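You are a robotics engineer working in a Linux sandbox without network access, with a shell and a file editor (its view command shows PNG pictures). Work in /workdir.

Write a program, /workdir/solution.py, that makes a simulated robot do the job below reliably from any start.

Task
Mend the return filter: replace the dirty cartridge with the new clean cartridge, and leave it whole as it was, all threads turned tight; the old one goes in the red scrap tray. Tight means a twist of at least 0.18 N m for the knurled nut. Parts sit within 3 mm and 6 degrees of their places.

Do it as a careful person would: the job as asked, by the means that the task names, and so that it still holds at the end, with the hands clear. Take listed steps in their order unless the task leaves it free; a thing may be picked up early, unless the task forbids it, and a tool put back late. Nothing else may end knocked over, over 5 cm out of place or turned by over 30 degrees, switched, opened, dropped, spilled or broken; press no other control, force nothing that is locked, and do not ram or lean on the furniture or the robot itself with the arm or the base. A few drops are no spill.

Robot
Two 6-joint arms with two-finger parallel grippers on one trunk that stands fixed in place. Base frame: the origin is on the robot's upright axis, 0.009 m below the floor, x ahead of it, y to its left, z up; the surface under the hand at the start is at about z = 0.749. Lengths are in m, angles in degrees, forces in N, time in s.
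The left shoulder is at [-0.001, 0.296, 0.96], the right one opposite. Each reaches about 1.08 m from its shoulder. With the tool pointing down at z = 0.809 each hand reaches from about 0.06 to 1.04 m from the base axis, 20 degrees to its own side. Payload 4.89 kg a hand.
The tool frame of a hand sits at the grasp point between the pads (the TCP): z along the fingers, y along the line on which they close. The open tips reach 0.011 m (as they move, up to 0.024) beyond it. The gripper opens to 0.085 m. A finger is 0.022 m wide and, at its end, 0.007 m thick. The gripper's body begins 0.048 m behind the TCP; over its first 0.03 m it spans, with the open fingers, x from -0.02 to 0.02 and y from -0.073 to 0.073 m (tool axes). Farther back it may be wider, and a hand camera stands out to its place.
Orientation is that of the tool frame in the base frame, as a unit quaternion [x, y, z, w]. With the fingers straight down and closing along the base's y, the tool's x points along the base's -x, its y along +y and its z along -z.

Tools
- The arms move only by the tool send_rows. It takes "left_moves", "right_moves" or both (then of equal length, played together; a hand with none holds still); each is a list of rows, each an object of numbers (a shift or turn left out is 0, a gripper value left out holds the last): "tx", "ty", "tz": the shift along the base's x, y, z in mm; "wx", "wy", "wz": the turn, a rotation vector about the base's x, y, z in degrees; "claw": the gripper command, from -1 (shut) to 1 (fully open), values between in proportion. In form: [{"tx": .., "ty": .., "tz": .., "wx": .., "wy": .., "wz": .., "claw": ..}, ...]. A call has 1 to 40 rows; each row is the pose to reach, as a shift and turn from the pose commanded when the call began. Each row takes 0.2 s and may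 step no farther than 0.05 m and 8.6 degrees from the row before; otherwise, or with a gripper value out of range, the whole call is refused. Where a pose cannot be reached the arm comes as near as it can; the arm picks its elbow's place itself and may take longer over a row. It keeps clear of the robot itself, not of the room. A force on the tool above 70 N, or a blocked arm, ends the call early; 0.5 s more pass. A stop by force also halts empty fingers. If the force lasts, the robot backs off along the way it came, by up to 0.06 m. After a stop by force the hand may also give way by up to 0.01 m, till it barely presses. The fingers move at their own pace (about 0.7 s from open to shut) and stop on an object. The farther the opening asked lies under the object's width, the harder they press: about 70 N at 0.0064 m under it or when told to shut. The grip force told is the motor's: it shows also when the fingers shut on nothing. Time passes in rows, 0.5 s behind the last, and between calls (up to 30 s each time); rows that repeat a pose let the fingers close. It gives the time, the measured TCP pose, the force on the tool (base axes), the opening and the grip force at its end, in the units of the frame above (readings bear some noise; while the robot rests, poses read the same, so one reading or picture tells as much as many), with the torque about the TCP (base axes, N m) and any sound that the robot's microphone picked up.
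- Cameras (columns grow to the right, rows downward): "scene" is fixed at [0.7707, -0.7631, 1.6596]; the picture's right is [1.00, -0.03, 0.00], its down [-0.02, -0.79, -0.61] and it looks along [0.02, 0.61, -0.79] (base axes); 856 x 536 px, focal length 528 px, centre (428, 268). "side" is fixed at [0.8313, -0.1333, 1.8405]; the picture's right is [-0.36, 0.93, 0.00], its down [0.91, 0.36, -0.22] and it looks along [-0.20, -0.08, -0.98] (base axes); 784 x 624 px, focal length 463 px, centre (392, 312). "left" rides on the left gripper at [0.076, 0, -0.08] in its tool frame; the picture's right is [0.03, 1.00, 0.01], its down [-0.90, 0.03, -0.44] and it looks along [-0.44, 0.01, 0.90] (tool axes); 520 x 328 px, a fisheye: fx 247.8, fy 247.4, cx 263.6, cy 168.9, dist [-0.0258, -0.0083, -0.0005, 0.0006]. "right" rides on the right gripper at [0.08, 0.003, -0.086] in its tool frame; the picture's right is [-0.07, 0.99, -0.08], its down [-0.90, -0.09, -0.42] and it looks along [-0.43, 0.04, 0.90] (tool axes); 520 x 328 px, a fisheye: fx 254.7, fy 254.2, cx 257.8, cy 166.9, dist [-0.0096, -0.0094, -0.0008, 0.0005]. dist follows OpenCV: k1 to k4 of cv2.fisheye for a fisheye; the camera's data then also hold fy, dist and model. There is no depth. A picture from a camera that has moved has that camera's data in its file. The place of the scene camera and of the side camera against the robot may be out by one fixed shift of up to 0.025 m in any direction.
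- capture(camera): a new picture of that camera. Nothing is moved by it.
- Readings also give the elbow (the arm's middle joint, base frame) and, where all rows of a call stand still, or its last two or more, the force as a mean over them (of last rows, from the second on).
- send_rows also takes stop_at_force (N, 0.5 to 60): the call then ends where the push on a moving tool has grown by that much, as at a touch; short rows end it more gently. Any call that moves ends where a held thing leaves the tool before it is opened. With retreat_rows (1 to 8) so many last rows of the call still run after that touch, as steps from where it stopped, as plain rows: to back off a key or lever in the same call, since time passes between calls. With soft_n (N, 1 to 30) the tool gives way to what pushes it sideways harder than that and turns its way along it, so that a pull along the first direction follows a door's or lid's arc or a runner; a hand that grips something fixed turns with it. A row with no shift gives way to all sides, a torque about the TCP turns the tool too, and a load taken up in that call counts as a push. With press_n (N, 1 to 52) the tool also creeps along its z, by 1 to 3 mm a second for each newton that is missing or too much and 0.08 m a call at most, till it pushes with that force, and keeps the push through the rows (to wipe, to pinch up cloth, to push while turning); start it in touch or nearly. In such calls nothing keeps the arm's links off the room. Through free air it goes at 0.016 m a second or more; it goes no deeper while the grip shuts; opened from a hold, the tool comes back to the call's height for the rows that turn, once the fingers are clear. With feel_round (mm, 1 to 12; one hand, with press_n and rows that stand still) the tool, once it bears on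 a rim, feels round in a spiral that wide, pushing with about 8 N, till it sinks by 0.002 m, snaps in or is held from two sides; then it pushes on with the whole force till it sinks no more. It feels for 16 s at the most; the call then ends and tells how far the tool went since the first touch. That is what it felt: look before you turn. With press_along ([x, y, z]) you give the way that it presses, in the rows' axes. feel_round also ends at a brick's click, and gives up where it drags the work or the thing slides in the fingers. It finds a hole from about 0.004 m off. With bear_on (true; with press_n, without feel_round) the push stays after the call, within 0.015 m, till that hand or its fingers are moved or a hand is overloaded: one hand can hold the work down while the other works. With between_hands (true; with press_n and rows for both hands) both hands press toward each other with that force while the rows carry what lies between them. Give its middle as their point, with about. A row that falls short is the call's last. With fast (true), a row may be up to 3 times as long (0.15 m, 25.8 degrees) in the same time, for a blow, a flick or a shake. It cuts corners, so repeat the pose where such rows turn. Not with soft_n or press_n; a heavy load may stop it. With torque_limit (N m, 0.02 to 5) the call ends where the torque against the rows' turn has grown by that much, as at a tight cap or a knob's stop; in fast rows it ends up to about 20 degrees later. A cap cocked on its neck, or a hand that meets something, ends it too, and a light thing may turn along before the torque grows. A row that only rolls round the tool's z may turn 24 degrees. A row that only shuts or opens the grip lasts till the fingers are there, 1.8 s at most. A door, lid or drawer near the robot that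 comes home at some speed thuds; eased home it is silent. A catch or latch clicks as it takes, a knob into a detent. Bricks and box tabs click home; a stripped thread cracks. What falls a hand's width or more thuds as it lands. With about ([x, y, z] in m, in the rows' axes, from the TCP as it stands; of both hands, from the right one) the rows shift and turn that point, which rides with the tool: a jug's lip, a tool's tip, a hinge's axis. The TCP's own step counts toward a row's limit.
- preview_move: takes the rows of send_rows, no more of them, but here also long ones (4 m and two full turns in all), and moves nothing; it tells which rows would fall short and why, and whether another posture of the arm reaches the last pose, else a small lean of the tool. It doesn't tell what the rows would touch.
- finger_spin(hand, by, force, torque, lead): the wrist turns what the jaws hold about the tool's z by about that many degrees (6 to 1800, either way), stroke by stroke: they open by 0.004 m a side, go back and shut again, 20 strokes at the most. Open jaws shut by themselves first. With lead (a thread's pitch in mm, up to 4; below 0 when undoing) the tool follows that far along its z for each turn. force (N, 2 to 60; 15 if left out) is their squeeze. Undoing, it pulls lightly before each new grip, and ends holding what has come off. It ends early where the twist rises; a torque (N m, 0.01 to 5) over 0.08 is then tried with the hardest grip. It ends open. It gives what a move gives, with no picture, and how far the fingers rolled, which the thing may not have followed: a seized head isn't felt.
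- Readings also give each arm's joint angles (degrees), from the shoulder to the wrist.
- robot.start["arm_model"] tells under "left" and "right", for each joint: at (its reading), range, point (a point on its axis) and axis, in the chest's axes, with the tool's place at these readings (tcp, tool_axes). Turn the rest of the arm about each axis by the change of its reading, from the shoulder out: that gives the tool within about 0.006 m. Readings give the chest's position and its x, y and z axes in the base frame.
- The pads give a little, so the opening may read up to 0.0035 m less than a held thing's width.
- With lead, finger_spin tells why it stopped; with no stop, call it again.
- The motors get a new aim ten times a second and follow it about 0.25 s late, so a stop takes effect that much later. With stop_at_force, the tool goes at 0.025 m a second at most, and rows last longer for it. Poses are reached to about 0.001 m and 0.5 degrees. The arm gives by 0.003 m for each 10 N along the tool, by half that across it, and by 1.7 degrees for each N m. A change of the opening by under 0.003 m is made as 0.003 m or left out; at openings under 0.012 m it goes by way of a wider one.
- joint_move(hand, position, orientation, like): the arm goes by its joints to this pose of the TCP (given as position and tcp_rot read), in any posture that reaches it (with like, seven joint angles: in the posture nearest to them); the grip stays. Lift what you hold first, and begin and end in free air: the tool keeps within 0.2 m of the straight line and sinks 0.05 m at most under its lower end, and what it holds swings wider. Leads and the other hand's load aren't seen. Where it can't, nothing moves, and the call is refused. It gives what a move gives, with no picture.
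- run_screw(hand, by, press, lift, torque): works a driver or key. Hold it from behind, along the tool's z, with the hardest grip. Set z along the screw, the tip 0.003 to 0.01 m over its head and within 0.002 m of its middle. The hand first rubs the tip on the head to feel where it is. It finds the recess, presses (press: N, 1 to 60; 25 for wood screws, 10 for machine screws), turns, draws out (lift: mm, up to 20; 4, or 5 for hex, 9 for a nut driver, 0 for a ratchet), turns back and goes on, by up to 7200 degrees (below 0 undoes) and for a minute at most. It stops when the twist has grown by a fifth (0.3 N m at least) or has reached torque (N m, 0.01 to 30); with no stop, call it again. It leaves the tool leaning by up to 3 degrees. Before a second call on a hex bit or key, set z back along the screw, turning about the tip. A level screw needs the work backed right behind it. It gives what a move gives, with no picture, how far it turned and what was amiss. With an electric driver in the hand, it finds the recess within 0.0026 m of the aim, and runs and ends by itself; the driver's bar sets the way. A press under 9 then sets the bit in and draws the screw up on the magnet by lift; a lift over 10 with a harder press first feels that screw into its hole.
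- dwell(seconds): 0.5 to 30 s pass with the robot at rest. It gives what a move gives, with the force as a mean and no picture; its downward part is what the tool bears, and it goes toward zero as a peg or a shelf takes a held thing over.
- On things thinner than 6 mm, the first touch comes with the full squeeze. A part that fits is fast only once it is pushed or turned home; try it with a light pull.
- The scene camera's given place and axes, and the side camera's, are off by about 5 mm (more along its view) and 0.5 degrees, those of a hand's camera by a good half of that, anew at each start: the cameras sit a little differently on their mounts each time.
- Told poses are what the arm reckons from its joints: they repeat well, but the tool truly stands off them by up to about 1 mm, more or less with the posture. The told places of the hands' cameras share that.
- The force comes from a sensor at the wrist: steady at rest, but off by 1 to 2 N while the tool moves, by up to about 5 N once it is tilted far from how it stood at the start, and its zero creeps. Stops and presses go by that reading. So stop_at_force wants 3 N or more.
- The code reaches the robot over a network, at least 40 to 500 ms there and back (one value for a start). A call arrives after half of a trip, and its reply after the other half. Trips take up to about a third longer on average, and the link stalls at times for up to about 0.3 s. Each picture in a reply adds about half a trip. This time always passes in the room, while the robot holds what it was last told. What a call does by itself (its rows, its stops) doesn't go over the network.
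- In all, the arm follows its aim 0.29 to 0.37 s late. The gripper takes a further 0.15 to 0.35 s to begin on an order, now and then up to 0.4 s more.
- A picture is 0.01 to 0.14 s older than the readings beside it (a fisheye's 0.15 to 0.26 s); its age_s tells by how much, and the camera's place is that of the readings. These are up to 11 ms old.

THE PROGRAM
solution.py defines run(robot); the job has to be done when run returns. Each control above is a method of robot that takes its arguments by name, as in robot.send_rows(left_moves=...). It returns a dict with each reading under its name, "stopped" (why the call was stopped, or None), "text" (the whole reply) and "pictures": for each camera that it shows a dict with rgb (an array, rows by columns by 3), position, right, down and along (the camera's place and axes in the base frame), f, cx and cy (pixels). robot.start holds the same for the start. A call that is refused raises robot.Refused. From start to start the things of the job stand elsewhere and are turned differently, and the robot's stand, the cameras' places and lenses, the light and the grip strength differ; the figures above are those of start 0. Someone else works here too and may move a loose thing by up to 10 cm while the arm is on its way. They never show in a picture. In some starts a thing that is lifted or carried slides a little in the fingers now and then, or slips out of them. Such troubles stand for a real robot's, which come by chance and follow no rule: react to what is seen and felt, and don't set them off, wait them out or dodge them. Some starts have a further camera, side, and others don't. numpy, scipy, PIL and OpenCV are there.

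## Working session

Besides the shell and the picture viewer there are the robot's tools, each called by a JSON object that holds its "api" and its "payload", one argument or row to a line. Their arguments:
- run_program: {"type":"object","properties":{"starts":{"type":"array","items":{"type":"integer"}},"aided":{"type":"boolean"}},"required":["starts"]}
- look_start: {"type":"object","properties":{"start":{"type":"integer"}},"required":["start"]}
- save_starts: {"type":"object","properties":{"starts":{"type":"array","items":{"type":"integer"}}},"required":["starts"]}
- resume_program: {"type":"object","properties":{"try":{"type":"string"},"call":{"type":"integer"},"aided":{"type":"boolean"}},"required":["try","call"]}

Start 0 reads:
t: 0.0
left_position: [0.4687, 0.0704, 1.1848]
left_tcp_rot: [0.0, 1.0, 0.0, 0.0]
left_ft_force: [-0.2, -0.2, 0.0]
left_moment: [0.03, -0.02, 0.0]
left_gripper_width: 0.0851
left_finger_force: 0.0
left_joint angles: [26.1, 4.2, 0.0, 79.5, 83.7, 90.0, 26.1]
left_elbow: [0.0849, 0.4002, 1.384]
right_position: [0.5594, -0.4826, 1.1495]
right_tcp_rot: [0.0, 1.0, 0.0, 0.0]
right_ft_force: [0.0, 0.1, 0.2]
right_moment: [-0.02, 0.01, 0.0]
right_gripper_width: 0.0851
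right_finger_force: 0.0
right_joint angles: [-22.6, -0.9, 0.0, 90.0, 89.1, 90.0, -22.6]
right_elbow: [0.0562, -0.4108, 1.3851]
chest position: [-0.0, -0.0, 0.9599]
chest axes: [[1.0, 0.0002, 0.0], [-0.0002, 1.0, 0.0], [0.0, 0.0, 1.0]]
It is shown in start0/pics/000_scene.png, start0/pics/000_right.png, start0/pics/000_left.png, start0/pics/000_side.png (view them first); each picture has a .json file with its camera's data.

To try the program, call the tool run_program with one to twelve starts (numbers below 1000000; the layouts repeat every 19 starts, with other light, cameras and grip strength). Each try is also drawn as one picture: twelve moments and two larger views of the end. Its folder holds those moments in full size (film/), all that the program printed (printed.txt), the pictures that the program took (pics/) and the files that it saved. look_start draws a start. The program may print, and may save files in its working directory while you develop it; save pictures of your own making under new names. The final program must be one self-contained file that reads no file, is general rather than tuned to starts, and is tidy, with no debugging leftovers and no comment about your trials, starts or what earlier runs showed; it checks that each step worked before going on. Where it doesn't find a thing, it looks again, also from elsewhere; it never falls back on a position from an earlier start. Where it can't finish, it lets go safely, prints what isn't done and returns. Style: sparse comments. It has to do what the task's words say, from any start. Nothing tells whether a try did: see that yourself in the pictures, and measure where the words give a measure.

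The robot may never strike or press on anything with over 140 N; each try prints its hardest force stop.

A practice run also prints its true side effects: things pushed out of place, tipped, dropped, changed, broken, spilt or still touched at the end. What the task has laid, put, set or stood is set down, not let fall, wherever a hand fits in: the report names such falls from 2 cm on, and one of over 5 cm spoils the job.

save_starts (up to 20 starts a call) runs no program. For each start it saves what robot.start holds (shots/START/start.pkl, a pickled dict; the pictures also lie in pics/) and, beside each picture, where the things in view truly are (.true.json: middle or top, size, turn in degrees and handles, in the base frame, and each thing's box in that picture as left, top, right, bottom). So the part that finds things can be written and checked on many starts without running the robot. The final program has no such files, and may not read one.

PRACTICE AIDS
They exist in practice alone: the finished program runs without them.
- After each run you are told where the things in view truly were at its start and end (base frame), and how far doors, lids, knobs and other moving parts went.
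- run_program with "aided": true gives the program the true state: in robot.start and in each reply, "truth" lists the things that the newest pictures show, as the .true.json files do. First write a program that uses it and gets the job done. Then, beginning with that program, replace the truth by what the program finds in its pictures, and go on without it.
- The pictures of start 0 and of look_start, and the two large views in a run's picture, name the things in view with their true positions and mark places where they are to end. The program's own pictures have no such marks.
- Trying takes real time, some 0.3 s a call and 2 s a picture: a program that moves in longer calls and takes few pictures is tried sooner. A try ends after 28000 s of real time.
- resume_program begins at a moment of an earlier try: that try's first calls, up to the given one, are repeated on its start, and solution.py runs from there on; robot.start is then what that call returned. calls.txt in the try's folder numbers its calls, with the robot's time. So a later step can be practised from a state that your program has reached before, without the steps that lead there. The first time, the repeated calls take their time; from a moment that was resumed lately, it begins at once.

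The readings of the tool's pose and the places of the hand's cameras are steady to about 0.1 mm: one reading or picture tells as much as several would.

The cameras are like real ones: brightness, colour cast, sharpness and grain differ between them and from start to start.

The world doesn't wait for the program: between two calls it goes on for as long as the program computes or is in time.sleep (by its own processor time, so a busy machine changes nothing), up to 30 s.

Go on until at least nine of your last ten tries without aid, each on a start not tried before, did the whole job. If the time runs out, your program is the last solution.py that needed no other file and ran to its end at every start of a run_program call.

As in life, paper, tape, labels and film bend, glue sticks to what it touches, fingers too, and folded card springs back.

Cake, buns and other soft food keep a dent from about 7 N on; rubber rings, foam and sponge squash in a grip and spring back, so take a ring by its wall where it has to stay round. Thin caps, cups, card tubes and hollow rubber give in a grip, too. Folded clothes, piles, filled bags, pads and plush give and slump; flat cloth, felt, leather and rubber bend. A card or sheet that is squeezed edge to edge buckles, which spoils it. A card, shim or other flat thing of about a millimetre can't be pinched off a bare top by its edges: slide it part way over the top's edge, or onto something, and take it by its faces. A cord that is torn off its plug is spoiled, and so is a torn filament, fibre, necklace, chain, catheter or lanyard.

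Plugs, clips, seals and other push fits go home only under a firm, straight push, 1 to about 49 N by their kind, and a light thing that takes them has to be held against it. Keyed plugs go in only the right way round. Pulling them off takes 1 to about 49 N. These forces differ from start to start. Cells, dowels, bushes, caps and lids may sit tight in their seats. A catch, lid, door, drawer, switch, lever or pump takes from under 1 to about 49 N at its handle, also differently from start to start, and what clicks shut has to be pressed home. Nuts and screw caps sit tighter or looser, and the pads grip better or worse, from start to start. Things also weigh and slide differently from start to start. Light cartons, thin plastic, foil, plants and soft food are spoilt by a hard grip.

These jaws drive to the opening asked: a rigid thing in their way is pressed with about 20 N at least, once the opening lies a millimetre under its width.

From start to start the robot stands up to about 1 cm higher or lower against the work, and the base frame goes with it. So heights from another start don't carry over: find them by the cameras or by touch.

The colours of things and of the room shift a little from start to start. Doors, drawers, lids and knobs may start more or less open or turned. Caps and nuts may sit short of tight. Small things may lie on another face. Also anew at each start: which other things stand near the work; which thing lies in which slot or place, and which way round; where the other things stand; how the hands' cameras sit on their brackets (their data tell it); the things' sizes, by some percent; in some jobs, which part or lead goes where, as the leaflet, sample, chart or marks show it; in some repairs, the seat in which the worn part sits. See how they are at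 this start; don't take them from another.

```bash
cd /workdir; ls -laR . | head -50; cat start0/pics/*.json; nproc; free -g
```

```text
.:
total 16
drwxr-xr-x  4 agent agent 4096 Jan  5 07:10 .
drwxr-xr-x 22 root  root  4096 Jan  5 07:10 ..
drwxr-xr-x  2 agent agent 4096 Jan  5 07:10 pics
drwxr-xr-x  3 agent agent 4096 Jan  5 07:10 start0

./pics:
total 8
drwxr-xr-x 2 agent agent 4096 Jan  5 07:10 .
drwxr-xr-x 4 agent agent 4096 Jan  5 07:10 ..

./start0:
total 12
drwxr-xr-x 3 agent agent 4096 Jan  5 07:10 .
drwxr-xr-x 4 agent agent 4096 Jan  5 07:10 ..
drwxr-xr-x 2 agent agent 4096 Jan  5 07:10 pics

./start0/pics:
total 1972
drwxr-xr-x 2 agent agent   4096 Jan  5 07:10 .
drwxr-xr-x 3 agent agent   4096 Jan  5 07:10 ..
-rw-r--r-- 1 agent agent    275 Jan  1  1970 000_left.json
-rw-r--r-- 1 agent agent 228600 Jan  1  1970 000_left.png
-rw-r--r-- 1 agent agent    273 Jan  1  1970 000_right.json
-rw-r--r-- 1 agent agent 248091 Jan  1  1970 000_right.png
-rw-r--r-- 1 agent agent    199 Jan  1  1970 000_scene.json
-rw-r--r-- 1 agent agent 748963 Jan  1  1970 000_scene.png
-rw-r--r-- 1 agent agent    198 Jan  1  1970 000_side.json
-rw-r--r-- 1 agent agent 765072 Jan  1  1970 000_side.png
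{"position": [0.3924, 0.07, 1.2628], "right": [-0.0272, 0.9996, -0.0078], "down": [0.8959, 0.0278, 0.4435], "along": [0.4435, 0.0051, -0.8963], "f": 247.8, "cx": 263.6, "cy": 168.9, "fy": 247.4, "dist": [-0.0258, -0.0083, -0.0005, 0.0006], "model": "fisheye", "age_s": 0.187}{"position": [0.479, -0.4795, 1.2366], "right": [0.0684, 0.9947, 0.0762], "down": [0.9, -0.0945, 0.4255], "along": [0.4304, 0.0394, -0.9017], "f": 254.7, "cx": 257.8, "cy": 166.9, "fy": 254.2, "dist": [-0.0096, -0.0094, -0.0008, 0.0005], "model": "fisheye", "age_s": 0.216}{"position": [0.7707, -0.7631, 1.6596], "right": [0.9996, -0.0274, 0.0], "down": [-0.0218, -0.7943, -0.6071], "along": [0.0166, 0.6069, -0.7946], "f": 527.6, "cx": 428.0, "cy": 268.0, "age_s": 0.073}{"position": [0.8313, -0.1333, 1.8405], "right": [-0.3646, 0.9312, 0.0], "down": [0.9087, 0.3558, -0.2182], "along": [-0.2031, -0.0795, -0.9759], "f": 463.4, "cx": 392.0, "cy": 312.0, "age_s": 0.09}2
               total        used        free      shared  buff/cache   available
Mem:               3           0           3           0           0           3
Swap:              0           0           0
```

View /workdir/start0/pics/000_scene.png

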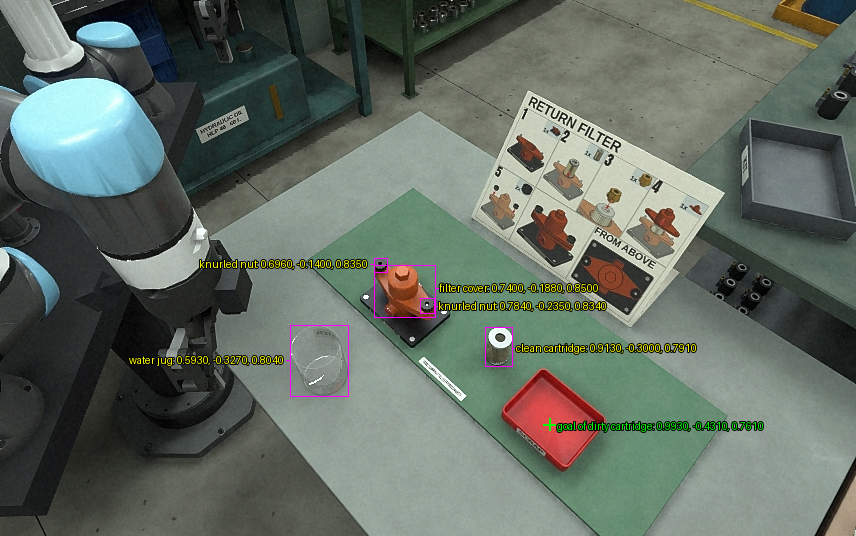

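View /workdir/start0/pics/000_right.png

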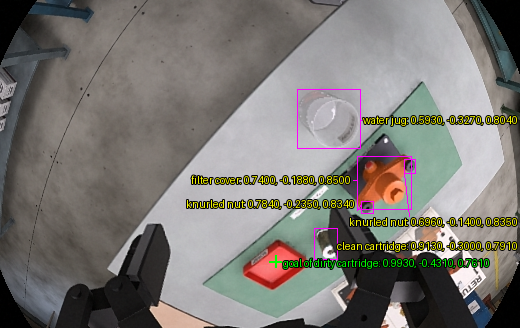

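View /workdir/start0/pics/000_left.png

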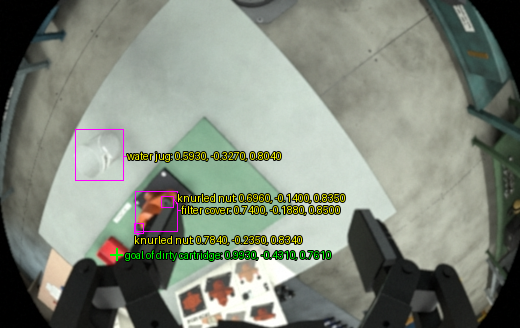

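View /workdir/start0/pics/000_side.png

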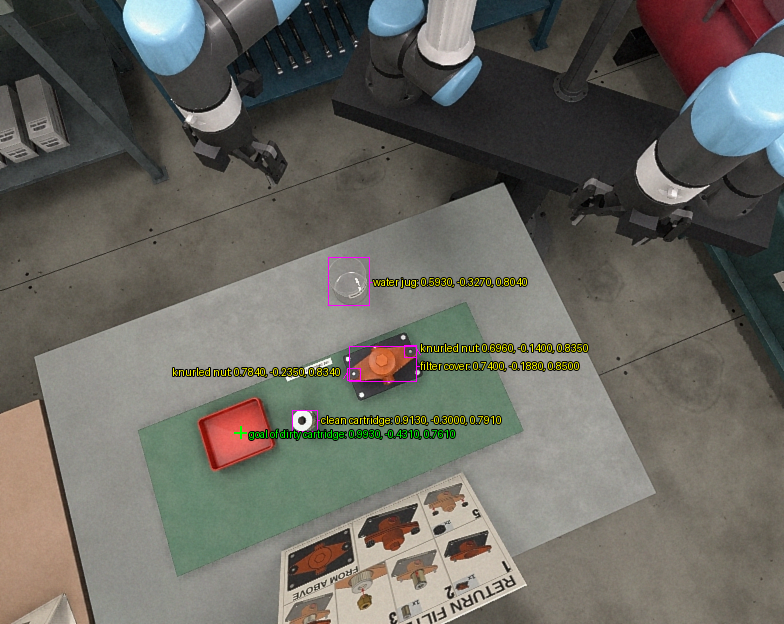

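```bash
cd /workdir; python3 -c "
from PIL import Image
im=Image.open('start0/pics/000_scene.png').crop((460,80,740,340)).resize((1120,1040),Image.LANCZOS); im.save('pics/z.png')"; python3 -c "import cv2,scipy,numpy,sys;print(cv2.__version__,scipy.__version__,numpy.__version__,sys.version)"; pip list 2>/dev/null
```

```text
4.12.0 1.16.1 2.3.5 3.13.15 (main, Aug  5 2026, 12:25:43) [GCC 15.3.0]
```

View /workdir/pics/z.png

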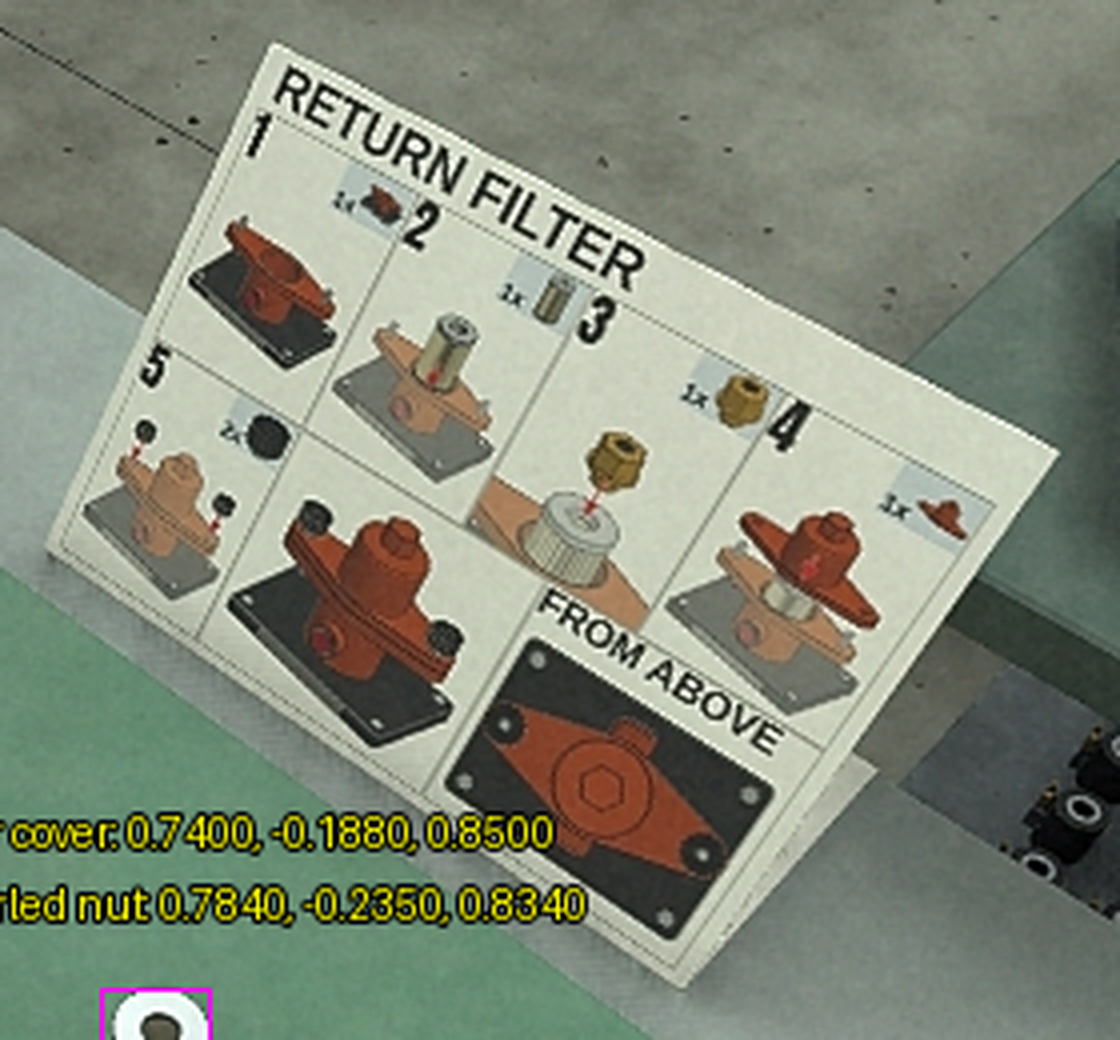

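{"api": "save_starts", "payload": {
  "starts": [0,1,2,3,4,5,6,7,8,9,10,11,12,13,14,15,16,17,18,19]
}}

```text
shots/0: start.pkl, pics/000_scene.true.json, pics/000_right.true.json, pics/000_left.true.json, pics/000_side.true.json
shots/1: start.pkl, pics/000_scene.true.json, pics/000_right.true.json, pics/000_left.true.json, pics/000_side.true.json
shots/2: start.pkl, pics/000_scene.true.json, pics/000_right.true.json, pics/000_left.true.json, pics/000_side.true.json
shots/3: start.pkl, pics/000_scene.true.json, pics/000_right.true.json, pics/000_left.true.json, pics/000_side.true.json
shots/4: start.pkl, pics/000_scene.true.json, pics/000_right.true.json, pics/000_left.true.json, pics/000_side.true.json
shots/5: start.pkl, pics/000_scene.true.json, pics/000_right.true.json, pics/000_left.true.json, pics/000_side.true.json
shots/6: start.pkl, pics/000_scene.true.json, pics/000_right.true.json, pics/000_left.true.json, pics/000_side.true.json
shots/7: start.pkl, pics/000_scene.true.json, pics/000_right.true.json, pics/000_left.true.json, pics/000_side.true.json
shots/8: start.pkl, pics/000_scene.true.json, pics/000_right.true.json, pics/000_left.true.json, pics/000_side.true.json
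shots/9: start.pkl, pics/000_scene.true.json, pics/000_right.true.json, pics/000_left.true.json, pics/000_side.true.json
shots/10: start.pkl, pics/000_scene.true.json, pics/000_right.true.json, pics/000_left.true.json, pics/000_side.true.json
shots/11: start.pkl, pics/000_scene.true.json, pics/000_right.true.json, pics/000_left.true.json, pics/000_side.true.json
shots/12: start.pkl, pics/000_scene.true.json, pics/000_right.true.json, pics/000_left.true.json, pics/000_side.true.json
shots/13: start.pkl, pics/000_scene.true.json, pics/000_right.true.json, pics/000_left.true.json, pics/000_side.true.json
shots/14: start.pkl, pics/000_scene.true.json, pics/000_right.true.json, pics/000_left.true.json, pics/000_side.true.json
shots/15: start.pkl, pics/000_scene.true.json, pics/000_right.true.json, pics/000_left.true.json, pics/000_side.true.json
shots/16: start.pkl, pics/000_scene.true.json, pics/000_right.true.json, pics/000_left.true.json, pics/000_side.true.json
shots/17: start.pkl, pics/000_scene.true.json, pics/000_right.true.json, pics/000_left.true.json, pics/000_side.true.json
shots/18: start.pkl, pics/000_scene.true.json, pics/000_right.true.json, pics/000_left.true.json, pics/000_side.true.json
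shots/19: start.pkl, pics/000_scene.true.json, pics/000_right.true.json, pics/000_left.true.json, pics/000_side.true.json
```

```bash
cd /workdir; ls shots/0 shots/0/pics; cat shots/0/pics/000_scene.true.json; echo; cat shots/0/pics/000_side.true.json; echo; python3 -c "
import pickle,json
s=pickle.load(open('shots/0/start.pkl','rb'))
for k,v in s.items():
    if k!='pictures': print(k,':',v)
for k,v in s['pictures'].items(): print(k,{a:(b if a!='rgb' else b.shape) for a,b in v.items()})
for i in range(20):
    s=pickle.load(open(f'shots/{i}/start.pkl','rb'))
    print(i,list(s['pictures']),s['left_position'],s['right_position'],s['chest position'])
    for t in json.load(open(f'shots/{i}/pics/000_scene.true.json')): print('   ',t)
"
```

```text
shots/0:
pics
start.pkl

shots/0/pics:
000_left.json
000_left.png
000_left.true.json
000_right.json
000_right.png
000_right.true.json
000_scene.json
000_scene.png
000_scene.true.json
000_side.json
000_side.png
000_side.true.json
{"time_s": 0.0, "things": [{"name": "clean cartridge", "centre": [0.913, -0.3, 0.791], "size": [0.043, 0.043, 0.069], "yaw": -47.0, "tilt": 0, "foot_top_z": [0.757, 0.826], "box": [485, 327, 512, 366]}, {"name": "filter cover", "centre": [0.74, -0.188, 0.85], "size": [0.157, 0.063, 0.064], "yaw": -47.0, "tilt": 0, "foot_top_z": [0.818, 0.881], "box": [374, 265, 435, 317]}, {"name": "knurled nut", "centre": [0.696, -0.14, 0.835], "size": [0.025, 0.025, 0.017], "yaw": 72.0, "tilt": 0, "foot_top_z": [0.827, 0.844], "box": [374, 258, 387, 272]}, {"name": "knurled nut", "centre": [0.784, -0.235, 0.834], "size": [0.025, 0.025, 0.017], "yaw": 86.0, "tilt": 0, "foot_top_z": [0.826, 0.843], "box": [420, 298, 434, 313]}, {"name": "red scrap tray", "top": [0.993, -0.431, 0.761], "size": [0.126, 0.105], "yaw": -47.0},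 {"name": "gear pump", "centre": [0.594, -0.355, 0.81], "size": [0.11, 0.085, 0.123], "yaw": 118.0, "tilt": 0, "foot_top_z": [0.749, 0.872], "box": [286, 339, 358, 425]}]}
{"time_s": 0.0, "things": [{"name": "clean cartridge", "centre": [0.913, -0.3, 0.791], "size": [0.043, 0.043, 0.069], "yaw": -47.0, "tilt": 0, "foot_top_z": [0.757, 0.826], "box": [292, 410, 317, 431]}, {"name": "filter cover", "centre": [0.74, -0.188, 0.85], "size": [0.157, 0.063, 0.064], "yaw": -47.0, "tilt": 0, "foot_top_z": [0.818, 0.881], "box": [349, 346, 416, 381]}, {"name": "knurled nut", "centre": [0.696, -0.14, 0.835], "size": [0.025, 0.025, 0.017], "yaw": 72.0, "tilt": 0, "foot_top_z": [0.827, 0.844], "box": [404, 345, 416, 357]}, {"name": "knurled nut", "centre": [0.784, -0.235, 0.834], "size": [0.025, 0.025, 0.017], "yaw": 86.0, "tilt": 0, "foot_top_z": [0.826, 0.843], "box": [347, 368, 360, 380]}, {"name": "red scrap tray", "top": [0.993, -0.431, 0.761], "size": [0.126, 0.105], "yaw": -47.0}, {"name": "gear pump", "centre": [0.594, -0.355, 0.81], "size": [0.11, 0.085, 0.123], "yaw": 118.0, "tilt": 0, "foot_top_z": [0.749, 0.872], "box": [315, 254, 365, 304]}]}
stopped : None
text : t: 0.0
left_position: [0.4687, 0.0704, 1.1848]
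left_tcp_rot: [0.0, 1.0, 0.0, 0.0]
left_ft_force: [-0.2, -0.2, 0.0]
left_moment: [0.03, -0.02, 0.0]
left_gripper_width: 0.0851
left_finger_force: 0.0
left_joint angles: [26.1, 4.2, 0.0, 79.5, 83.7, 90.0, 26.1]
left_elbow: [0.0849, 0.4002, 1.384]
right_position: [0.5594, -0.4826, 1.1495]
right_tcp_rot: [0.0, 1.0, 0.0, 0.0]
right_ft_force: [0.0, 0.1, 0.2]
right_moment: [-0.02, 0.01, 0.0]
right_gripper_width: 0.0851
right_finger_force: 0.0
right_joint angles: [-22.6, -0.9, 0.0, 90.0, 89.1, 90.0, -22.6]
right_elbow: [0.0562, -0.4108, 1.3851]
chest position: [-0.0, -0.0, 0.9599]
chest axes: [[1.0, 0.0002, 0.0], [-0.0002, 1.0, 0.0], [0.0, 0.0, 1.0]]
t : 0.0
left_position : [0.4687, 0.0704, 1.1848]
left_tcp_rot : [0.0, 1.0, 0.0, 0.0]
left_ft_force : [-0.2, -0.2, 0.0]
left_moment : [0.03, -0.02, 0.0]
left_gripper_width : 0.0851
left_finger_force : 0.0
left_joint angles : [26.1, 4.2, 0.0, 79.5, 83.7, 90.0, 26.1]
left_elbow : [0.0849, 0.4002, 1.384]
right_position : [0.5594, -0.4826, 1.1495]
right_tcp_rot : [0.0, 1.0, 0.0, 0.0]
right_ft_force : [0.0, 0.1, 0.2]
right_moment : [-0.02, 0.01, 0.0]
right_gripper_width : 0.0851
right_finger_force : 0.0
right_joint angles : [-22.6, -0.9, 0.0, 90.0, 89.1, 90.0, -22.6]
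right_elbow : [0.0562, -0.4108, 1.3851]
chest position : [-0.0, -0.0, 0.9599]
chest axes : [[1.0, 0.0002, 0.0], [-0.0002, 1.0, 0.0], [0.0, 0.0, 1.0]]
arm_model : {'left': {'at': [26.11, 4.24, 0.01, 79.46, 83.68, 90.01, 26.14], 'range': [[-170.0, 170.0], [-95.0, 112.0], [0.0, 0.0], [2.0, 164.0], [-66.0, 273.0], [-170.0, 170.0], [-175.0, 175.0]], 'point': [[0.06, 0.42, 0.0], [-0.0007, 0.2961, 0.0], [-0.0007, 0.2961, 0.0], [0.0851, 0.3999, 0.4238], [0.435, 0.2284, 0.4668], [0.3791, 0.1144, 0.4668], [0.4689, 0.0704, 0.3668]], 'axis': [[0.0, 0.0, -1.0], [0.4401, 0.898, 0.0], [0.0, 0.0, 0.0], [0.4401, 0.898, 0.0], [-0.4401, -0.898, 0.0], [0.898, -0.4401, -0.0004], [0.0003, -0.0004, 1.0]], 'slides': [False, False, False, False, False, False, False], 'tcp': [0.4689, 0.0705, 0.2247], 'tool_axes': [[-1.0, -0.0006, 0.0003], [-0.0006, 1.0, 0.0004], [-0.0003, 0.0004, -1.0]]}, 'right': {'at': [-22.62, -0.95, 0.0, 90.0, 89.08, 89.98, -22.61], 'range': [[-170.0, 170.0], [-95.0, 112.0], [0.0, 0.0], [2.0, 164.0], [-66.0, 273.0], [-170.0, 170.0], [-175.0, 175.0]], 'point': [[0.06, -0.42, 0.0], [0.1131, -0.2926, 0.0], [0.1131, -0.2926, 0.0], [0.0562, -0.4108, 0.4249], [0.418, -0.5616, 0.4314], [0.4668, -0.4443, 0.4314], [0.5592, -0.4828, 0.3315]], 'axis': [[0.0, 0.0, 1.0], [0.3846, 0.9231, 0.0], [0.0, 0.0, 0.0], [0.3846, 0.9231, 0.0], [-0.3846, -0.9231, 0.0], [-0.9231, 0.3846, -0.0006], [0.0007, 0.0001, -1.0]], 'slides': [False, False, False, False, False, False, False], 'tcp': [0.5593, -0.4827, 0.1895], 'tool_axes': [[-1.0, 0.0002, -0.0007], [0.0002, 1.0, 0.0001], [0.0007, 0.0001, -1.0]]}}
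scene {'position': array([ 0.7707, -0.7631,  1.6596]), 'right': array([ 0.9996, -0.0274,  0.    ]), 'down': array([-0.0218, -0.7943, -0.6071]), 'along': array([ 0.0166,  0.6069, -0.7946]), 'f': 527.6, 'cx': 428.0, 'cy': 268.0, 'age_s': 0.073, 'rgb': (536, 856, 3)}
right {'position': array([ 0.479 , -0.4795,  1.2366]), 'right': array([0.0684, 0.9947, 0.0762]), 'down': array([ 0.9   , -0.0945,  0.4255]), 'along': array([ 0.4304,  0.0394, -0.9017]), 'f': 254.7, 'cx': 257.8, 'cy': 166.9, 'fy': 254.2, 'dist': array([-0.0096, -0.0094, -0.0008,  0.0005]), 'model': 'fisheye', 'age_s': 0.216, 'rgb': (328, 520, 3)}
left {'position': array([0.3924, 0.07  , 1.2628]), 'right': array([-0.0272,  0.9996, -0.0078]), 'down': array([0.8959, 0.0278, 0.4435]), 'along': array([ 0.4435,  0.0051, -0.8963]), 'f': 247.8, 'cx': 263.6, 'cy': 168.9, 'fy': 247.4, 'dist': array([-0.0258, -0.0083, -0.0005,  0.0006]), 'model': 'fisheye', 'age_s': 0.187, 'rgb': (328, 520, 3)}
side {'position': array([ 0.8313, -0.1333,  1.8405]), 'right': array([-0.3646,  0.9312,  0.    ]), 'down': array([ 0.9087,  0.3558, -0.2182]), 'along': array([-0.2031, -0.0795, -0.9759]), 'f': 463.4, 'cx': 392.0, 'cy': 312.0, 'age_s': 0.09, 'rgb': (624, 784, 3)}
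0 ['scene', 'right', 'left', 'side'] [0.4687, 0.0704, 1.1848] [0.5594, -0.4826, 1.1495] [-0.0, -0.0, 0.9599]
    time_s
    things
1 ['scene', 'right', 'left', 'side'] [0.4736, 0.0311, 1.1215] [0.5901, -0.5505, 1.1401] [-0.0, -0.0, 0.9599]
    time_s
    things
2 ['scene', 'right', 'left', 'side'] [0.464, 0.0969, 1.1501] [0.5769, -0.4277, 1.116] [-0.0002, 0.0002, 0.96]
    time_s
    things
3 ['scene', 'right', 'left', 'side'] [0.6411, 0.1175, 1.0277] [0.5828, -0.4589, 1.0546] [0.0002, 0.0, 0.96]
    time_s
    things
4 ['scene', 'right', 'left', 'side'] [0.48, 0.2907, 1.1101] [0.537, -0.1604, 1.1594] [0.0, -0.0001, 0.96]
    time_s
    things
5 ['scene', 'right', 'left', 'side'] [0.4723, 0.0453, 1.1095] [0.4553, -0.327, 1.1654] [-0.0001, -0.0001, 0.96]
    time_s
    things
6 ['scene', 'right', 'left', 'side'] [0.5514, 0.102, 1.129] [0.5261, -0.3529, 1.1034] [0.0001, -0.0001, 0.9602]
    time_s
    things
7 ['scene', 'right', 'left', 'side'] [0.5562, 0.0667, 1.0502] [0.4994, -0.4204, 1.1067] [0.0001, -0.0001, 0.9601]
    time_s
    things
8 ['scene', 'right', 'left', 'side'] [0.4743, -0.0121, 1.1394] [0.4834, -0.4833, 1.1735] [-0.0002, 0.0001, 0.9601]
    time_s
    things
9 ['scene', 'right', 'left', 'side'] [0.5869, 0.1265, 1.0897] [0.483, -0.3504, 1.173] [-0.0001, -0.0001, 0.9601]
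    time_s
    things
10 ['scene', 'right', 'left', 'side'] [0.5554, 0.0737, 1.054] [0.5263, -0.3659, 1.0298] [-0.0001, -0.0001, 0.9599]
    time_s
    things
11 ['scene', 'right', 'left', 'side'] [0.5596, 0.0337, 1.0934] [0.6377, -0.4736, 1.0749] [-0.0, -0.0, 0.9601]
    time_s
    things
12 ['scene', 'right', 'left', 'side'] [0.5573, 0.058, 1.072] [0.5157, -0.519, 1.0617] [0.0, 0.0001, 0.9601]
    time_s
    things
13 ['scene', 'right', 'left', 'side'] [0.5595, 0.0332, 1.0727] [0.5793, -0.4946, 1.1099] [-0.0, -0.0001, 0.96]
    time_s
    things
14 ['scene', 'right', 'left', 'side'] [0.6074, 0.0808, 1.0437] [0.6069, -0.5154, 1.0215] [-0.0003, -0.0002, 0.96]
    time_s
    things
15 ['scene', 'right', 'left', 'side'] [0.551, 0.1037, 1.0928] [0.5684, -0.3607, 1.0742] [0.0001, -0.0001, 0.9599]
    time_s
    things
16 ['scene', 'right', 'left', 'side'] [0.5585, 0.0446, 1.0905] [0.5734, -0.4764, 1.0323] [0.0002, 0.0001, 0.9601]
    time_s
    things
17 ['scene', 'right', 'left', 'side'] [0.4734, 0.0317, 1.1614] [0.4921, -0.3724, 1.1282] [-0.0, -0.0, 0.96]
    time_s
    things
18 ['scene', 'right', 'left', 'side'] [0.4602, 0.1119, 1.1637] [0.6013, -0.3737, 1.1306] [0.0, -0.0002, 0.9601]
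    time_s
    things
19 ['scene', 'right', 'left', 'side'] [0.5931, 0.1101, 1.0898] [0.486, -0.3407, 1.1686] [-0.0, -0.0001, 0.9599]
    time_s
    things
```

```bash
cd /workdir; python3 -c "
import pickle,numpy as np
from PIL import Image
S=[pickle.load(open(f'shots/{i}/start.pkl','rb')) for i in range(20)]
for k in range(4):
    W=Image.new('RGB',(856*2,536*3))
    for j in range(5):
        W.paste(Image.fromarray(S[k*5+j]['pictures']['scene']['rgb']),((j%2)*856,(j//2)*536))
    W.save(f'pics/m{k}.png')
for s in S: print([(k,v['rgb'].shape,np.round(v['position'],2).tolist(),v['f']) for k,v in s['pictures'].items()])
"
```

```text
[('scene', (536, 856, 3), [0.77, -0.76, 1.66], 527.6), ('right', (328, 520, 3), [0.48, -0.48, 1.24], 254.7), ('left', (328, 520, 3), [0.39, 0.07, 1.26], 247.8), ('side', (624, 784, 3), [0.83, -0.13, 1.84], 463.4)]
[('scene', (536, 856, 3), [0.88, -0.87, 1.59], 565.2), ('right', (328, 520, 3), [0.51, -0.55, 1.23], 264.3), ('left', (328, 520, 3), [0.39, 0.03, 1.21], 265.0), ('side', (624, 784, 3), [0.5, -0.51, 2.15], 857.2)]
[('scene', (536, 856, 3), [0.82, -0.87, 1.53], 568.6), ('right', (328, 520, 3), [0.5, -0.43, 1.2], 287.3), ('left', (328, 520, 3), [0.38, 0.1, 1.23], 254.1), ('side', (624, 784, 3), [0.5, -0.25, 1.81], 848.4)]
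[('scene', (536, 856, 3), [1.22, -0.83, 1.38], 582.8), ('right', (328, 520, 3), [0.5, -0.45, 1.14], 263.0), ('left', (328, 520, 3), [0.56, 0.12, 1.11], 266.8), ('side', (624, 784, 3), [0.75, -0.39, 1.78], 784.4)]
[('scene', (536, 856, 3), [1.4, -0.2, 1.48], 545.5), ('right', (328, 520, 3), [0.46, -0.16, 1.24], 275.9), ('left', (328, 520, 3), [0.41, 0.29, 1.19], 266.1), ('side', (624, 784, 3), [1.17, -0.21, 2.05], 800.8)]
[('scene', (536, 856, 3), [1.09, -0.84, 1.4], 537.9), ('right', (328, 520, 3), [0.37, -0.33, 1.25], 264.3), ('left', (328, 520, 3), [0.39, 0.04, 1.19], 269.2), ('side', (624, 784, 3), [0.74, -0.36, 1.8], 595.4)]
[('scene', (536, 856, 3), [0.27, -0.11, 1.65], 736.3), ('right', (328, 520, 3), [0.45, -0.35, 1.19], 262.5), ('left', (328, 520, 3), [0.47, 0.1, 1.21], 270.0), ('side', (624, 784, 3), [0.93, -0.12, 1.8], 589.9)]
[('scene', (536, 856, 3), [0.83, -0.8, 1.56], 640.2), ('right', (328, 520, 3), [0.42, -0.42, 1.19], 277.0), ('left', (328, 520, 3), [0.47, 0.06, 1.13], 248.7), ('side', (624, 784, 3), [0.67, -0.26, 1.78], 700.6)]
[('scene', (536, 856, 3), [0.93, -1.22, 1.7], 734.9), ('right', (328, 520, 3), [0.4, -0.49, 1.26], 269.4), ('left', (328, 520, 3), [0.4, -0.01, 1.22], 268.2), ('side', (624, 784, 3), [0.43, -0.33, 1.77], 842.7)]
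[('scene', (536, 856, 3), [0.14, -0.03, 1.51], 736.3), ('right', (328, 520, 3), [0.41, -0.35, 1.26], 257.6), ('left', (328, 520, 3), [0.51, 0.12, 1.17], 262.4), ('side', (624, 784, 3), [0.84, -0.47, 1.77], 679.1)]
[('scene', (536, 856, 3), [0.93, -0.73, 1.65], 551.0), ('right', (328, 520, 3), [0.45, -0.36, 1.11], 274.0), ('left', (328, 520, 3), [0.48, 0.08, 1.13], 256.3), ('side', (624, 784, 3), [0.41, -0.38, 2.1], 857.2)]
[('scene', (536, 856, 3), [1.4, -0.34, 1.55], 540.5), ('right', (328, 520, 3), [0.56, -0.47, 1.16], 264.8), ('left', (328, 520, 3), [0.48, 0.03, 1.17], 260.9), ('side', (624, 784, 3), [0.65, -0.42, 1.72], 791.5)]
[('scene', (536, 856, 3), [0.25, -0.07, 1.68], 736.3), ('right', (328, 520, 3), [0.43, -0.52, 1.15], 278.7), ('left', (328, 520, 3), [0.47, 0.05, 1.16], 264.3), ('side', (624, 784, 3), [0.46, -0.58, 2.14], 857.2)]
[('scene', (536, 856, 3), [0.95, -0.87, 1.47], 539.4), ('right', (328, 520, 3), [0.5, -0.49, 1.2], 262.7), ('left', (328, 520, 3), [0.48, 0.03, 1.15], 245.5), ('side', (624, 784, 3), [0.6, -0.4, 1.74], 682.9)]
[('scene', (536, 856, 3), [0.33, -0.02, 1.62], 671.1), ('right', (328, 520, 3), [0.52, -0.52, 1.11], 274.1), ('left', (328, 520, 3), [0.53, 0.08, 1.13], 270.6), ('side', (624, 784, 3), [0.86, -0.59, 1.71], 740.3)]
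[('scene', (536, 856, 3), [0.25, -0.08, 1.57], 736.3), ('right', (328, 520, 3), [0.49, -0.36, 1.16], 262.0), ('left', (328, 520, 3), [0.47, 0.11, 1.17], 270.4), ('side', (624, 784, 3), [0.85, -0.5, 1.71], 566.1)]
[('scene', (536, 856, 3), [0.15, -0.12, 1.48], 736.3), ('right', (328, 520, 3), [0.49, -0.48, 1.12], 261.7), ('left', (328, 520, 3), [0.48, 0.04, 1.17], 264.9), ('side', (624, 784, 3), [0.84, -0.45, 1.73], 567.2)]
[('scene', (536, 856, 3), [1.08, -0.88, 1.93], 656.9), ('right', (328, 520, 3), [0.41, -0.37, 1.21], 270.7), ('left', (328, 520, 3), [0.4, 0.04, 1.24], 245.6), ('side', (624, 784, 3), [0.53, -0.47, 2.13], 857.2)]
[('scene', (536, 856, 3), [0.79, -0.73, 1.63], 551.1), ('right', (328, 520, 3), [0.52, -0.37, 1.22], 254.2), ('left', (328, 520, 3), [0.39, 0.12, 1.24], 271.6), ('side', (624, 784, 3), [0.95, -0.14, 1.83], 524.5)]
[('scene', (536, 856, 3), [1.04, -0.85, 1.49], 529.9), ('right', (328, 520, 3), [0.4, -0.34, 1.25], 253.7), ('left', (328, 520, 3), [0.51, 0.11, 1.17], 273.0), ('side', (624, 784, 3), [0.52, -0.25, 1.79], 804.4)]
```

```bash
cd /workdir; python3 -c "
import pickle,json
for i in range(20):
    print(i)
    seen={}
    for c in ['scene','side','left','right']:
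        for t in json.load(open(f'shots/{i}/pics/000_{c}.true.json'))['things']:
            t.pop('box',None); seen[json.dumps(t)]=t
    for t in seen.values(): print('   ',*[v for v in t.values()])
"
```

```text
0
    clean cartridge [0.913, -0.3, 0.791] [0.043, 0.043, 0.069] -47.0 0 [0.757, 0.826]
    filter cover [0.74, -0.188, 0.85] [0.157, 0.063, 0.064] -47.0 0 [0.818, 0.881]
    knurled nut [0.696, -0.14, 0.835] [0.025, 0.025, 0.017] 72.0 0 [0.827, 0.844]
    knurled nut [0.784, -0.235, 0.834] [0.025, 0.025, 0.017] 86.0 0 [0.826, 0.843]
    red scrap tray [0.993, -0.431, 0.761] [0.126, 0.105] -47.0
    gear pump [0.594, -0.355, 0.81] [0.11, 0.085, 0.123] 118.0 0 [0.749, 0.872]
1
    clean cartridge [0.933, -0.319, 0.784] [0.043, 0.043, 0.068] -40.0 0 [0.75, 0.818]
    filter cover [0.748, -0.228, 0.842] [0.155, 0.062, 0.063] -40.0 0 [0.811, 0.874]
    knurled nut [0.699, -0.187, 0.827] [0.025, 0.025, 0.016] -40.0 0 [0.818, 0.835]
    knurled nut [0.797, -0.269, 0.828] [0.025, 0.025, 0.016] 136.0 0 [0.82, 0.836]
    red scrap tray [1.028, -0.439, 0.755] [0.136, 0.112] -40.0
    water jug [0.678, -0.483, 0.797] [0.084, 0.084, 0.11] 142.0 0 [0.742, 0.852]
2
    clean cartridge [0.927, -0.27, 0.783] [0.043, 0.043, 0.068] -43.0 0 [0.749, 0.817]
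    filter cover [0.746, -0.171, 0.841] [0.156, 0.062, 0.063] -43.0 0 [0.809, 0.872]
    knurled nut [0.699, -0.128, 0.825] [0.025, 0.025, 0.017] -43.0 0 [0.817, 0.833]
    knurled nut [0.793, -0.215, 0.827] [0.025, 0.025, 0.017] -129.0 0 [0.819, 0.836]
    red scrap tray [1.017, -0.394, 0.753] [0.128, 0.112] -43.0
3
    clean cartridge [0.936, -0.276, 0.785] [0.041, 0.041, 0.065] -41.0 0 [0.752, 0.817]
    filter cover [0.753, -0.181, 0.84] [0.149, 0.06, 0.061] -42.0 0 [0.81, 0.871]
    knurled nut [0.707, -0.14, 0.826] [0.024, 0.024, 0.016] 158.0 0 [0.818, 0.834]
    knurled nut [0.799, -0.221, 0.826] [0.024, 0.024, 0.016] -82.0 0 [0.818, 0.834]
    red scrap tray [1.029, -0.397, 0.756] [0.126, 0.111] -41.0
    motor oil bottle [0.749, 0.33, 0.858] [0.117, 0.058, 0.227] -153.0 0 [0.744, 0.971]
    filter bowl [0.753, -0.181, 0.789] [0.149, 0.102, 0.074] -41.0 0 [0.752, 0.826]
4
    clean cartridge [0.898, 0.125, 0.776] [0.043, 0.043, 0.069] 4.0 0 [0.742, 0.811]
    filter cover [0.702, 0.062, 0.835] [0.157, 0.063, 0.064] 4.0 0 [0.803, 0.867]
    knurled nut [0.637, 0.058, 0.819] [0.026, 0.026, 0.017] 4.0 0 [0.811, 0.827]
    knurled nut [0.766, 0.066, 0.821] [0.026, 0.026, 0.017] -142.0 0 [0.813, 0.829]
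    red scrap tray [1.05, 0.105, 0.746] [0.123, 0.117] 4.0
    soap dispenser [0.511, 0.409, 0.817] [0.078, 0.05, 0.165] -180.0 0 [0.734, 0.899]
5
    clean cartridge [0.943, -0.232, 0.773] [0.043, 0.043, 0.068] -42.0 0 [0.739, 0.807]
    filter cover [0.762, -0.134, 0.83] [0.155, 0.062, 0.063] -42.0 0 [0.799, 0.862]
    knurled nut [0.715, -0.091, 0.815] [0.025, 0.025, 0.016] -43.0 0 [0.807, 0.823]
    knurled nut [0.809, -0.177, 0.815] [0.025, 0.025, 0.016] 50.0 0 [0.807, 0.823]
    red scrap tray [1.034, -0.356, 0.743] [0.129, 0.102] -42.0
6
    clean cartridge [0.925, -0.263, 0.782] [0.044, 0.044, 0.07] -39.0 0 [0.747, 0.817]
    filter cover [0.737, -0.178, 0.841] [0.16, 0.064, 0.065] -38.0 0 [0.809, 0.874]
    knurled nut [0.686, -0.137, 0.827] [0.026, 0.026, 0.017] -164.0 0 [0.819, 0.836]
    knurled nut [0.789, -0.219, 0.826] [0.026, 0.026, 0.017] -108.0 0 [0.818, 0.835]
    red scrap tray [1.023, -0.38, 0.751] [0.137, 0.115] -39.0
    filter bowl [0.737, -0.178, 0.786] [0.16, 0.11, 0.079] -39.0 0 [0.747, 0.826]
7
    clean cartridge [0.955, -0.242, 0.776] [0.041, 0.041, 0.066] -40.0 0 [0.743, 0.809]
    filter cover [0.769, -0.153, 0.832] [0.151, 0.06, 0.061] -40.0 0 [0.801, 0.862]
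    knurled nut [0.721, -0.114, 0.817] [0.025, 0.025, 0.016] -39.0 0 [0.809, 0.825]
    knurled nut [0.817, -0.193, 0.817] [0.025, 0.025, 0.016] 112.0 0 [0.809, 0.825]
    red scrap tray [1.051, -0.361, 0.746] [0.119, 0.107] -40.0
    spray can [0.605, -0.293, 0.834] [0.066, 0.066, 0.199] 97.0 0 [0.735, 0.933]
    degreaser spray bottle [0.713, 0.365, 0.87] [0.111, 0.058, 0.27] -103.0 0 [0.735, 1.004]
    filter bowl [0.769, -0.153, 0.78] [0.151, 0.104, 0.074] -40.0 0 [0.743, 0.817]
8
    clean cartridge [0.888, -0.368, 0.78] [0.042, 0.042, 0.067] -50.0 0 [0.746, 0.813]
    filter cover [0.721, -0.247, 0.837] [0.153, 0.061, 0.062] -50.0 0 [0.806, 0.868]
    knurled nut [0.68, -0.199, 0.821] [0.025, 0.025, 0.016] -50.0 0 [0.813, 0.829]
    knurled nut [0.761, -0.296, 0.821] [0.025, 0.025, 0.016] -50.0 0 [0.813, 0.829]
    red scrap tray [0.961, -0.502, 0.75] [0.118, 0.114] -50.0
9
    clean cartridge [0.937, -0.238, 0.783] [0.043, 0.043, 0.069] -45.0 0 [0.749, 0.818]
    filter cover [0.76, -0.132, 0.842] [0.157, 0.063, 0.064] -44.0 0 [0.81, 0.874]
    knurled nut [0.714, -0.087, 0.827] [0.026, 0.026, 0.017] -7.0 0 [0.819, 0.836]
    knurled nut [0.806, -0.178, 0.828] [0.026, 0.026, 0.017] 176.0 0 [0.82, 0.836]
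    red scrap tray [1.023, -0.365, 0.753] [0.12, 0.115] -45.0
    filter bowl [0.76, -0.133, 0.788] [0.157, 0.108, 0.078] -45.0 0 [0.749, 0.827]
10
    clean cartridge [0.948, -0.298, 0.784] [0.041, 0.041, 0.065] -42.0 0 [0.751, 0.816]
    filter cover [0.766, -0.201, 0.839] [0.148, 0.059, 0.06] -42.0 0 [0.809, 0.869]
    knurled nut [0.721, -0.16, 0.825] [0.024, 0.024, 0.016] 167.0 0 [0.817, 0.832]
    knurled nut [0.811, -0.242, 0.824] [0.024, 0.024, 0.016] -42.0 0 [0.816, 0.832]
    red scrap tray [1.038, -0.422, 0.755] [0.136, 0.101] -42.0
    motor oil bottle [0.577, -0.364, 0.856] [0.117, 0.058, 0.227] 49.0 0 [0.743, 0.97]
    degreaser spray bottle [0.758, -0.525, 0.878] [0.111, 0.058, 0.27] -33.0 0 [0.743, 1.013]
    filter bowl [0.766, -0.201, 0.788] [0.148, 0.102, 0.073] -42.0 0 [0.751, 0.824]
    motor oil bottle [0.753, 0.345, 0.856] [0.117, 0.058, 0.227] -44.0 0 [0.743, 0.97]
11
    clean cartridge [0.914, -0.148, 0.783] [0.043, 0.043, 0.069] 3.0 0 [0.749, 0.818]
    filter cover [0.717, -0.209, 0.842] [0.158, 0.063, 0.064] 3.0 0 [0.81, 0.874]
    knurled nut [0.652, -0.213, 0.828] [0.026, 0.026, 0.017] -138.0 0 [0.82, 0.836]
    knurled nut [0.782, -0.206, 0.826] [0.026, 0.026, 0.017] 3.0 0 [0.818, 0.835]
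    red scrap tray [1.066, -0.17, 0.753] [0.134, 0.1] 3.0
    spray can [0.467, -0.453, 0.84] [0.066, 0.066, 0.199] -113.0 0 [0.741, 0.939]
    leaflet [0.775, 0.166, 0.874] [0.42, 0.193, 0.265] 5.0 0 [0.741, 1.006]
    filter bowl [0.717, -0.209, 0.788] [0.158, 0.108, 0.078] 3.0 0 [0.749, 0.827]
12
    clean cartridge [0.878, -0.381, 0.775] [0.043, 0.043, 0.069] -51.0 0 [0.74, 0.809]
    filter cover [0.714, -0.256, 0.833] [0.158, 0.063, 0.064] -51.0 0 [0.801, 0.866]
    knurled nut [0.673, -0.205, 0.819] [0.026, 0.026, 0.017] -115.0 0 [0.81, 0.827]
    knurled nut [0.755, -0.307, 0.818] [0.026, 0.026, 0.017] -51.0 0 [0.809, 0.826]
    red scrap tray [0.948, -0.517, 0.744] [0.119, 0.109] -51.0
    two-way radio [0.656, -0.591, 0.825] [0.058, 0.034, 0.185] -33.0 0 [0.732, 0.917]
    degreaser spray bottle [0.831, 0.225, 0.867] [0.111, 0.058, 0.27] 75.0 0 [0.732, 1.002]
    filter bowl [0.714, -0.256, 0.779] [0.158, 0.108, 0.078] -51.0 0 [0.74, 0.818]
13
    clean cartridge [0.917, -0.321, 0.773] [0.041, 0.041, 0.065] -49.0 0 [0.74, 0.805]
    filter cover [0.749, -0.202, 0.828] [0.149, 0.059, 0.06] -50.0 0 [0.798, 0.858]
    knurled nut [0.709, -0.156, 0.815] [0.024, 0.024, 0.016] 139.0 0 [0.807, 0.823]
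    knurled nut [0.789, -0.249, 0.813] [0.024, 0.024, 0.016] -49.0 0 [0.805, 0.821]
    red scrap tray [0.992, -0.455, 0.745] [0.129, 0.108] -49.0
    filter bowl [0.749, -0.202, 0.777] [0.149, 0.102, 0.073] -49.0 0 [0.74, 0.814]
14
    clean cartridge [0.891, -0.348, 0.786] [0.041, 0.041, 0.066] -47.0 0 [0.753, 0.819]
    filter cover [0.719, -0.235, 0.842] [0.15, 0.06, 0.061] -47.0 0 [0.811, 0.872]
    knurled nut [0.677, -0.19, 0.829] [0.024, 0.024, 0.016] -177.0 0 [0.821, 0.837]
    knurled nut [0.761, -0.281, 0.829] [0.024, 0.024, 0.016] -94.0 0 [0.821, 0.837]
    red scrap tray [0.971, -0.479, 0.757] [0.135, 0.114] -47.0
    soap dispenser [0.601, -0.449, 0.828] [0.078, 0.05, 0.165] 57.0 0 [0.745, 0.91]
    degreaser spray bottle [0.776, -0.652, 0.88] [0.111, 0.058, 0.27] 91.0 0 [0.745, 1.015]
    motor oil bottle [0.76, 0.256, 0.859] [0.117, 0.058, 0.227] 152.0 0 [0.745, 0.972]
    filter bowl [0.719, -0.235, 0.79] [0.15, 0.103, 0.074] -47.0 0 [0.753, 0.827]
    red scrap tray [0.971, -0.479, 0.768] [0.148, 0.126, 0.028] -47.0 0 [0.753, 0.782]
15
    clean cartridge [0.937, -0.238, 0.783] [0.042, 0.042, 0.066] -42.0 0 [0.75, 0.816]
    filter cover [0.756, -0.14, 0.84] [0.152, 0.061, 0.062] -42.0 0 [0.809, 0.87]
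    knurled nut [0.71, -0.097, 0.825] [0.025, 0.025, 0.016] 174.0 0 [0.817, 0.833]
    knurled nut [0.803, -0.182, 0.826] [0.025, 0.025, 0.016] 139.0 0 [0.818, 0.834]
    red scrap tray [1.028, -0.361, 0.754] [0.12, 0.109] -42.0
    filter bowl [0.756, -0.14, 0.787] [0.152, 0.104, 0.075] -42.0 0 [0.75, 0.825]
16
    clean cartridge [0.906, -0.269, 0.777] [0.042, 0.042, 0.066] -45.0 0 [0.743, 0.81]
    filter cover [0.729, -0.163, 0.833] [0.151, 0.061, 0.061] -44.0 0 [0.802, 0.864]
    knurled nut [0.685, -0.119, 0.82] [0.025, 0.025, 0.016] -26.0 0 [0.812, 0.828]
    knurled nut [0.773, -0.207, 0.82] [0.025, 0.025, 0.016] -115.0 0 [0.812, 0.828]
    red scrap tray [0.991, -0.397, 0.747] [0.127, 0.117] -45.0
    two-way radio [0.603, -0.341, 0.828] [0.058, 0.034, 0.185] 169.0 0 [0.735, 0.92]
    motor oil bottle [0.868, -0.63, 0.849] [0.117, 0.058, 0.227] -122.0 0 [0.735, 0.962]
    filter bowl [0.729, -0.163, 0.781] [0.151, 0.104, 0.075] -45.0 0 [0.743, 0.818]
    soap dispenser [0.737, 0.326, 0.818] [0.078, 0.05, 0.165] 18.0 0 [0.735, 0.9]
17
    clean cartridge [0.934, -0.278, 0.779] [0.043, 0.043, 0.069] -45.0 0 [0.745, 0.814]
    filter cover [0.758, -0.172, 0.838] [0.158, 0.063, 0.064] -45.0 0 [0.806, 0.87]
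    knurled nut [0.712, -0.126, 0.822] [0.026, 0.026, 0.017] -45.0 0 [0.814, 0.831]
    knurled nut [0.804, -0.218, 0.824] [0.026, 0.026, 0.017] 19.0 0 [0.815, 0.832]
    red scrap tray [1.019, -0.406, 0.749] [0.131, 0.114] -45.0
18
    clean cartridge [0.962, -0.254, 0.775] [0.042, 0.042, 0.067] -46.0 0 [0.741, 0.808]
    filter cover [0.787, -0.145, 0.832] [0.153, 0.061, 0.062] -46.0 0 [0.8, 0.863]
    knurled nut [0.743, -0.1, 0.817] [0.025, 0.025, 0.016] 92.0 0 [0.808, 0.825]
    knurled nut [0.831, -0.19, 0.818] [0.025, 0.025, 0.016] -168.0 0 [0.81, 0.826]
    red scrap tray [1.045, -0.382, 0.745] [0.12, 0.108] -46.0
19
    clean cartridge [0.913, -0.3, 0.791] [0.043, 0.043, 0.069] -47.0 0 [0.757, 0.826]
    filter cover [0.741, -0.188, 0.85] [0.157, 0.063, 0.064] -47.0 0 [0.818, 0.881]
    knurled nut [0.696, -0.14, 0.835] [0.025, 0.025, 0.017] 72.0 0 [0.827, 0.844]
    knurled nut [0.784, -0.235, 0.834] [0.025, 0.025, 0.017] 86.0 0 [0.826, 0.843]
    red scrap tray [0.993, -0.431, 0.761] [0.126, 0.105] -47.0
    gear pump [0.594, -0.355, 0.81] [0.11, 0.085, 0.123] 118.0 0 [0.749, 0.872]
```

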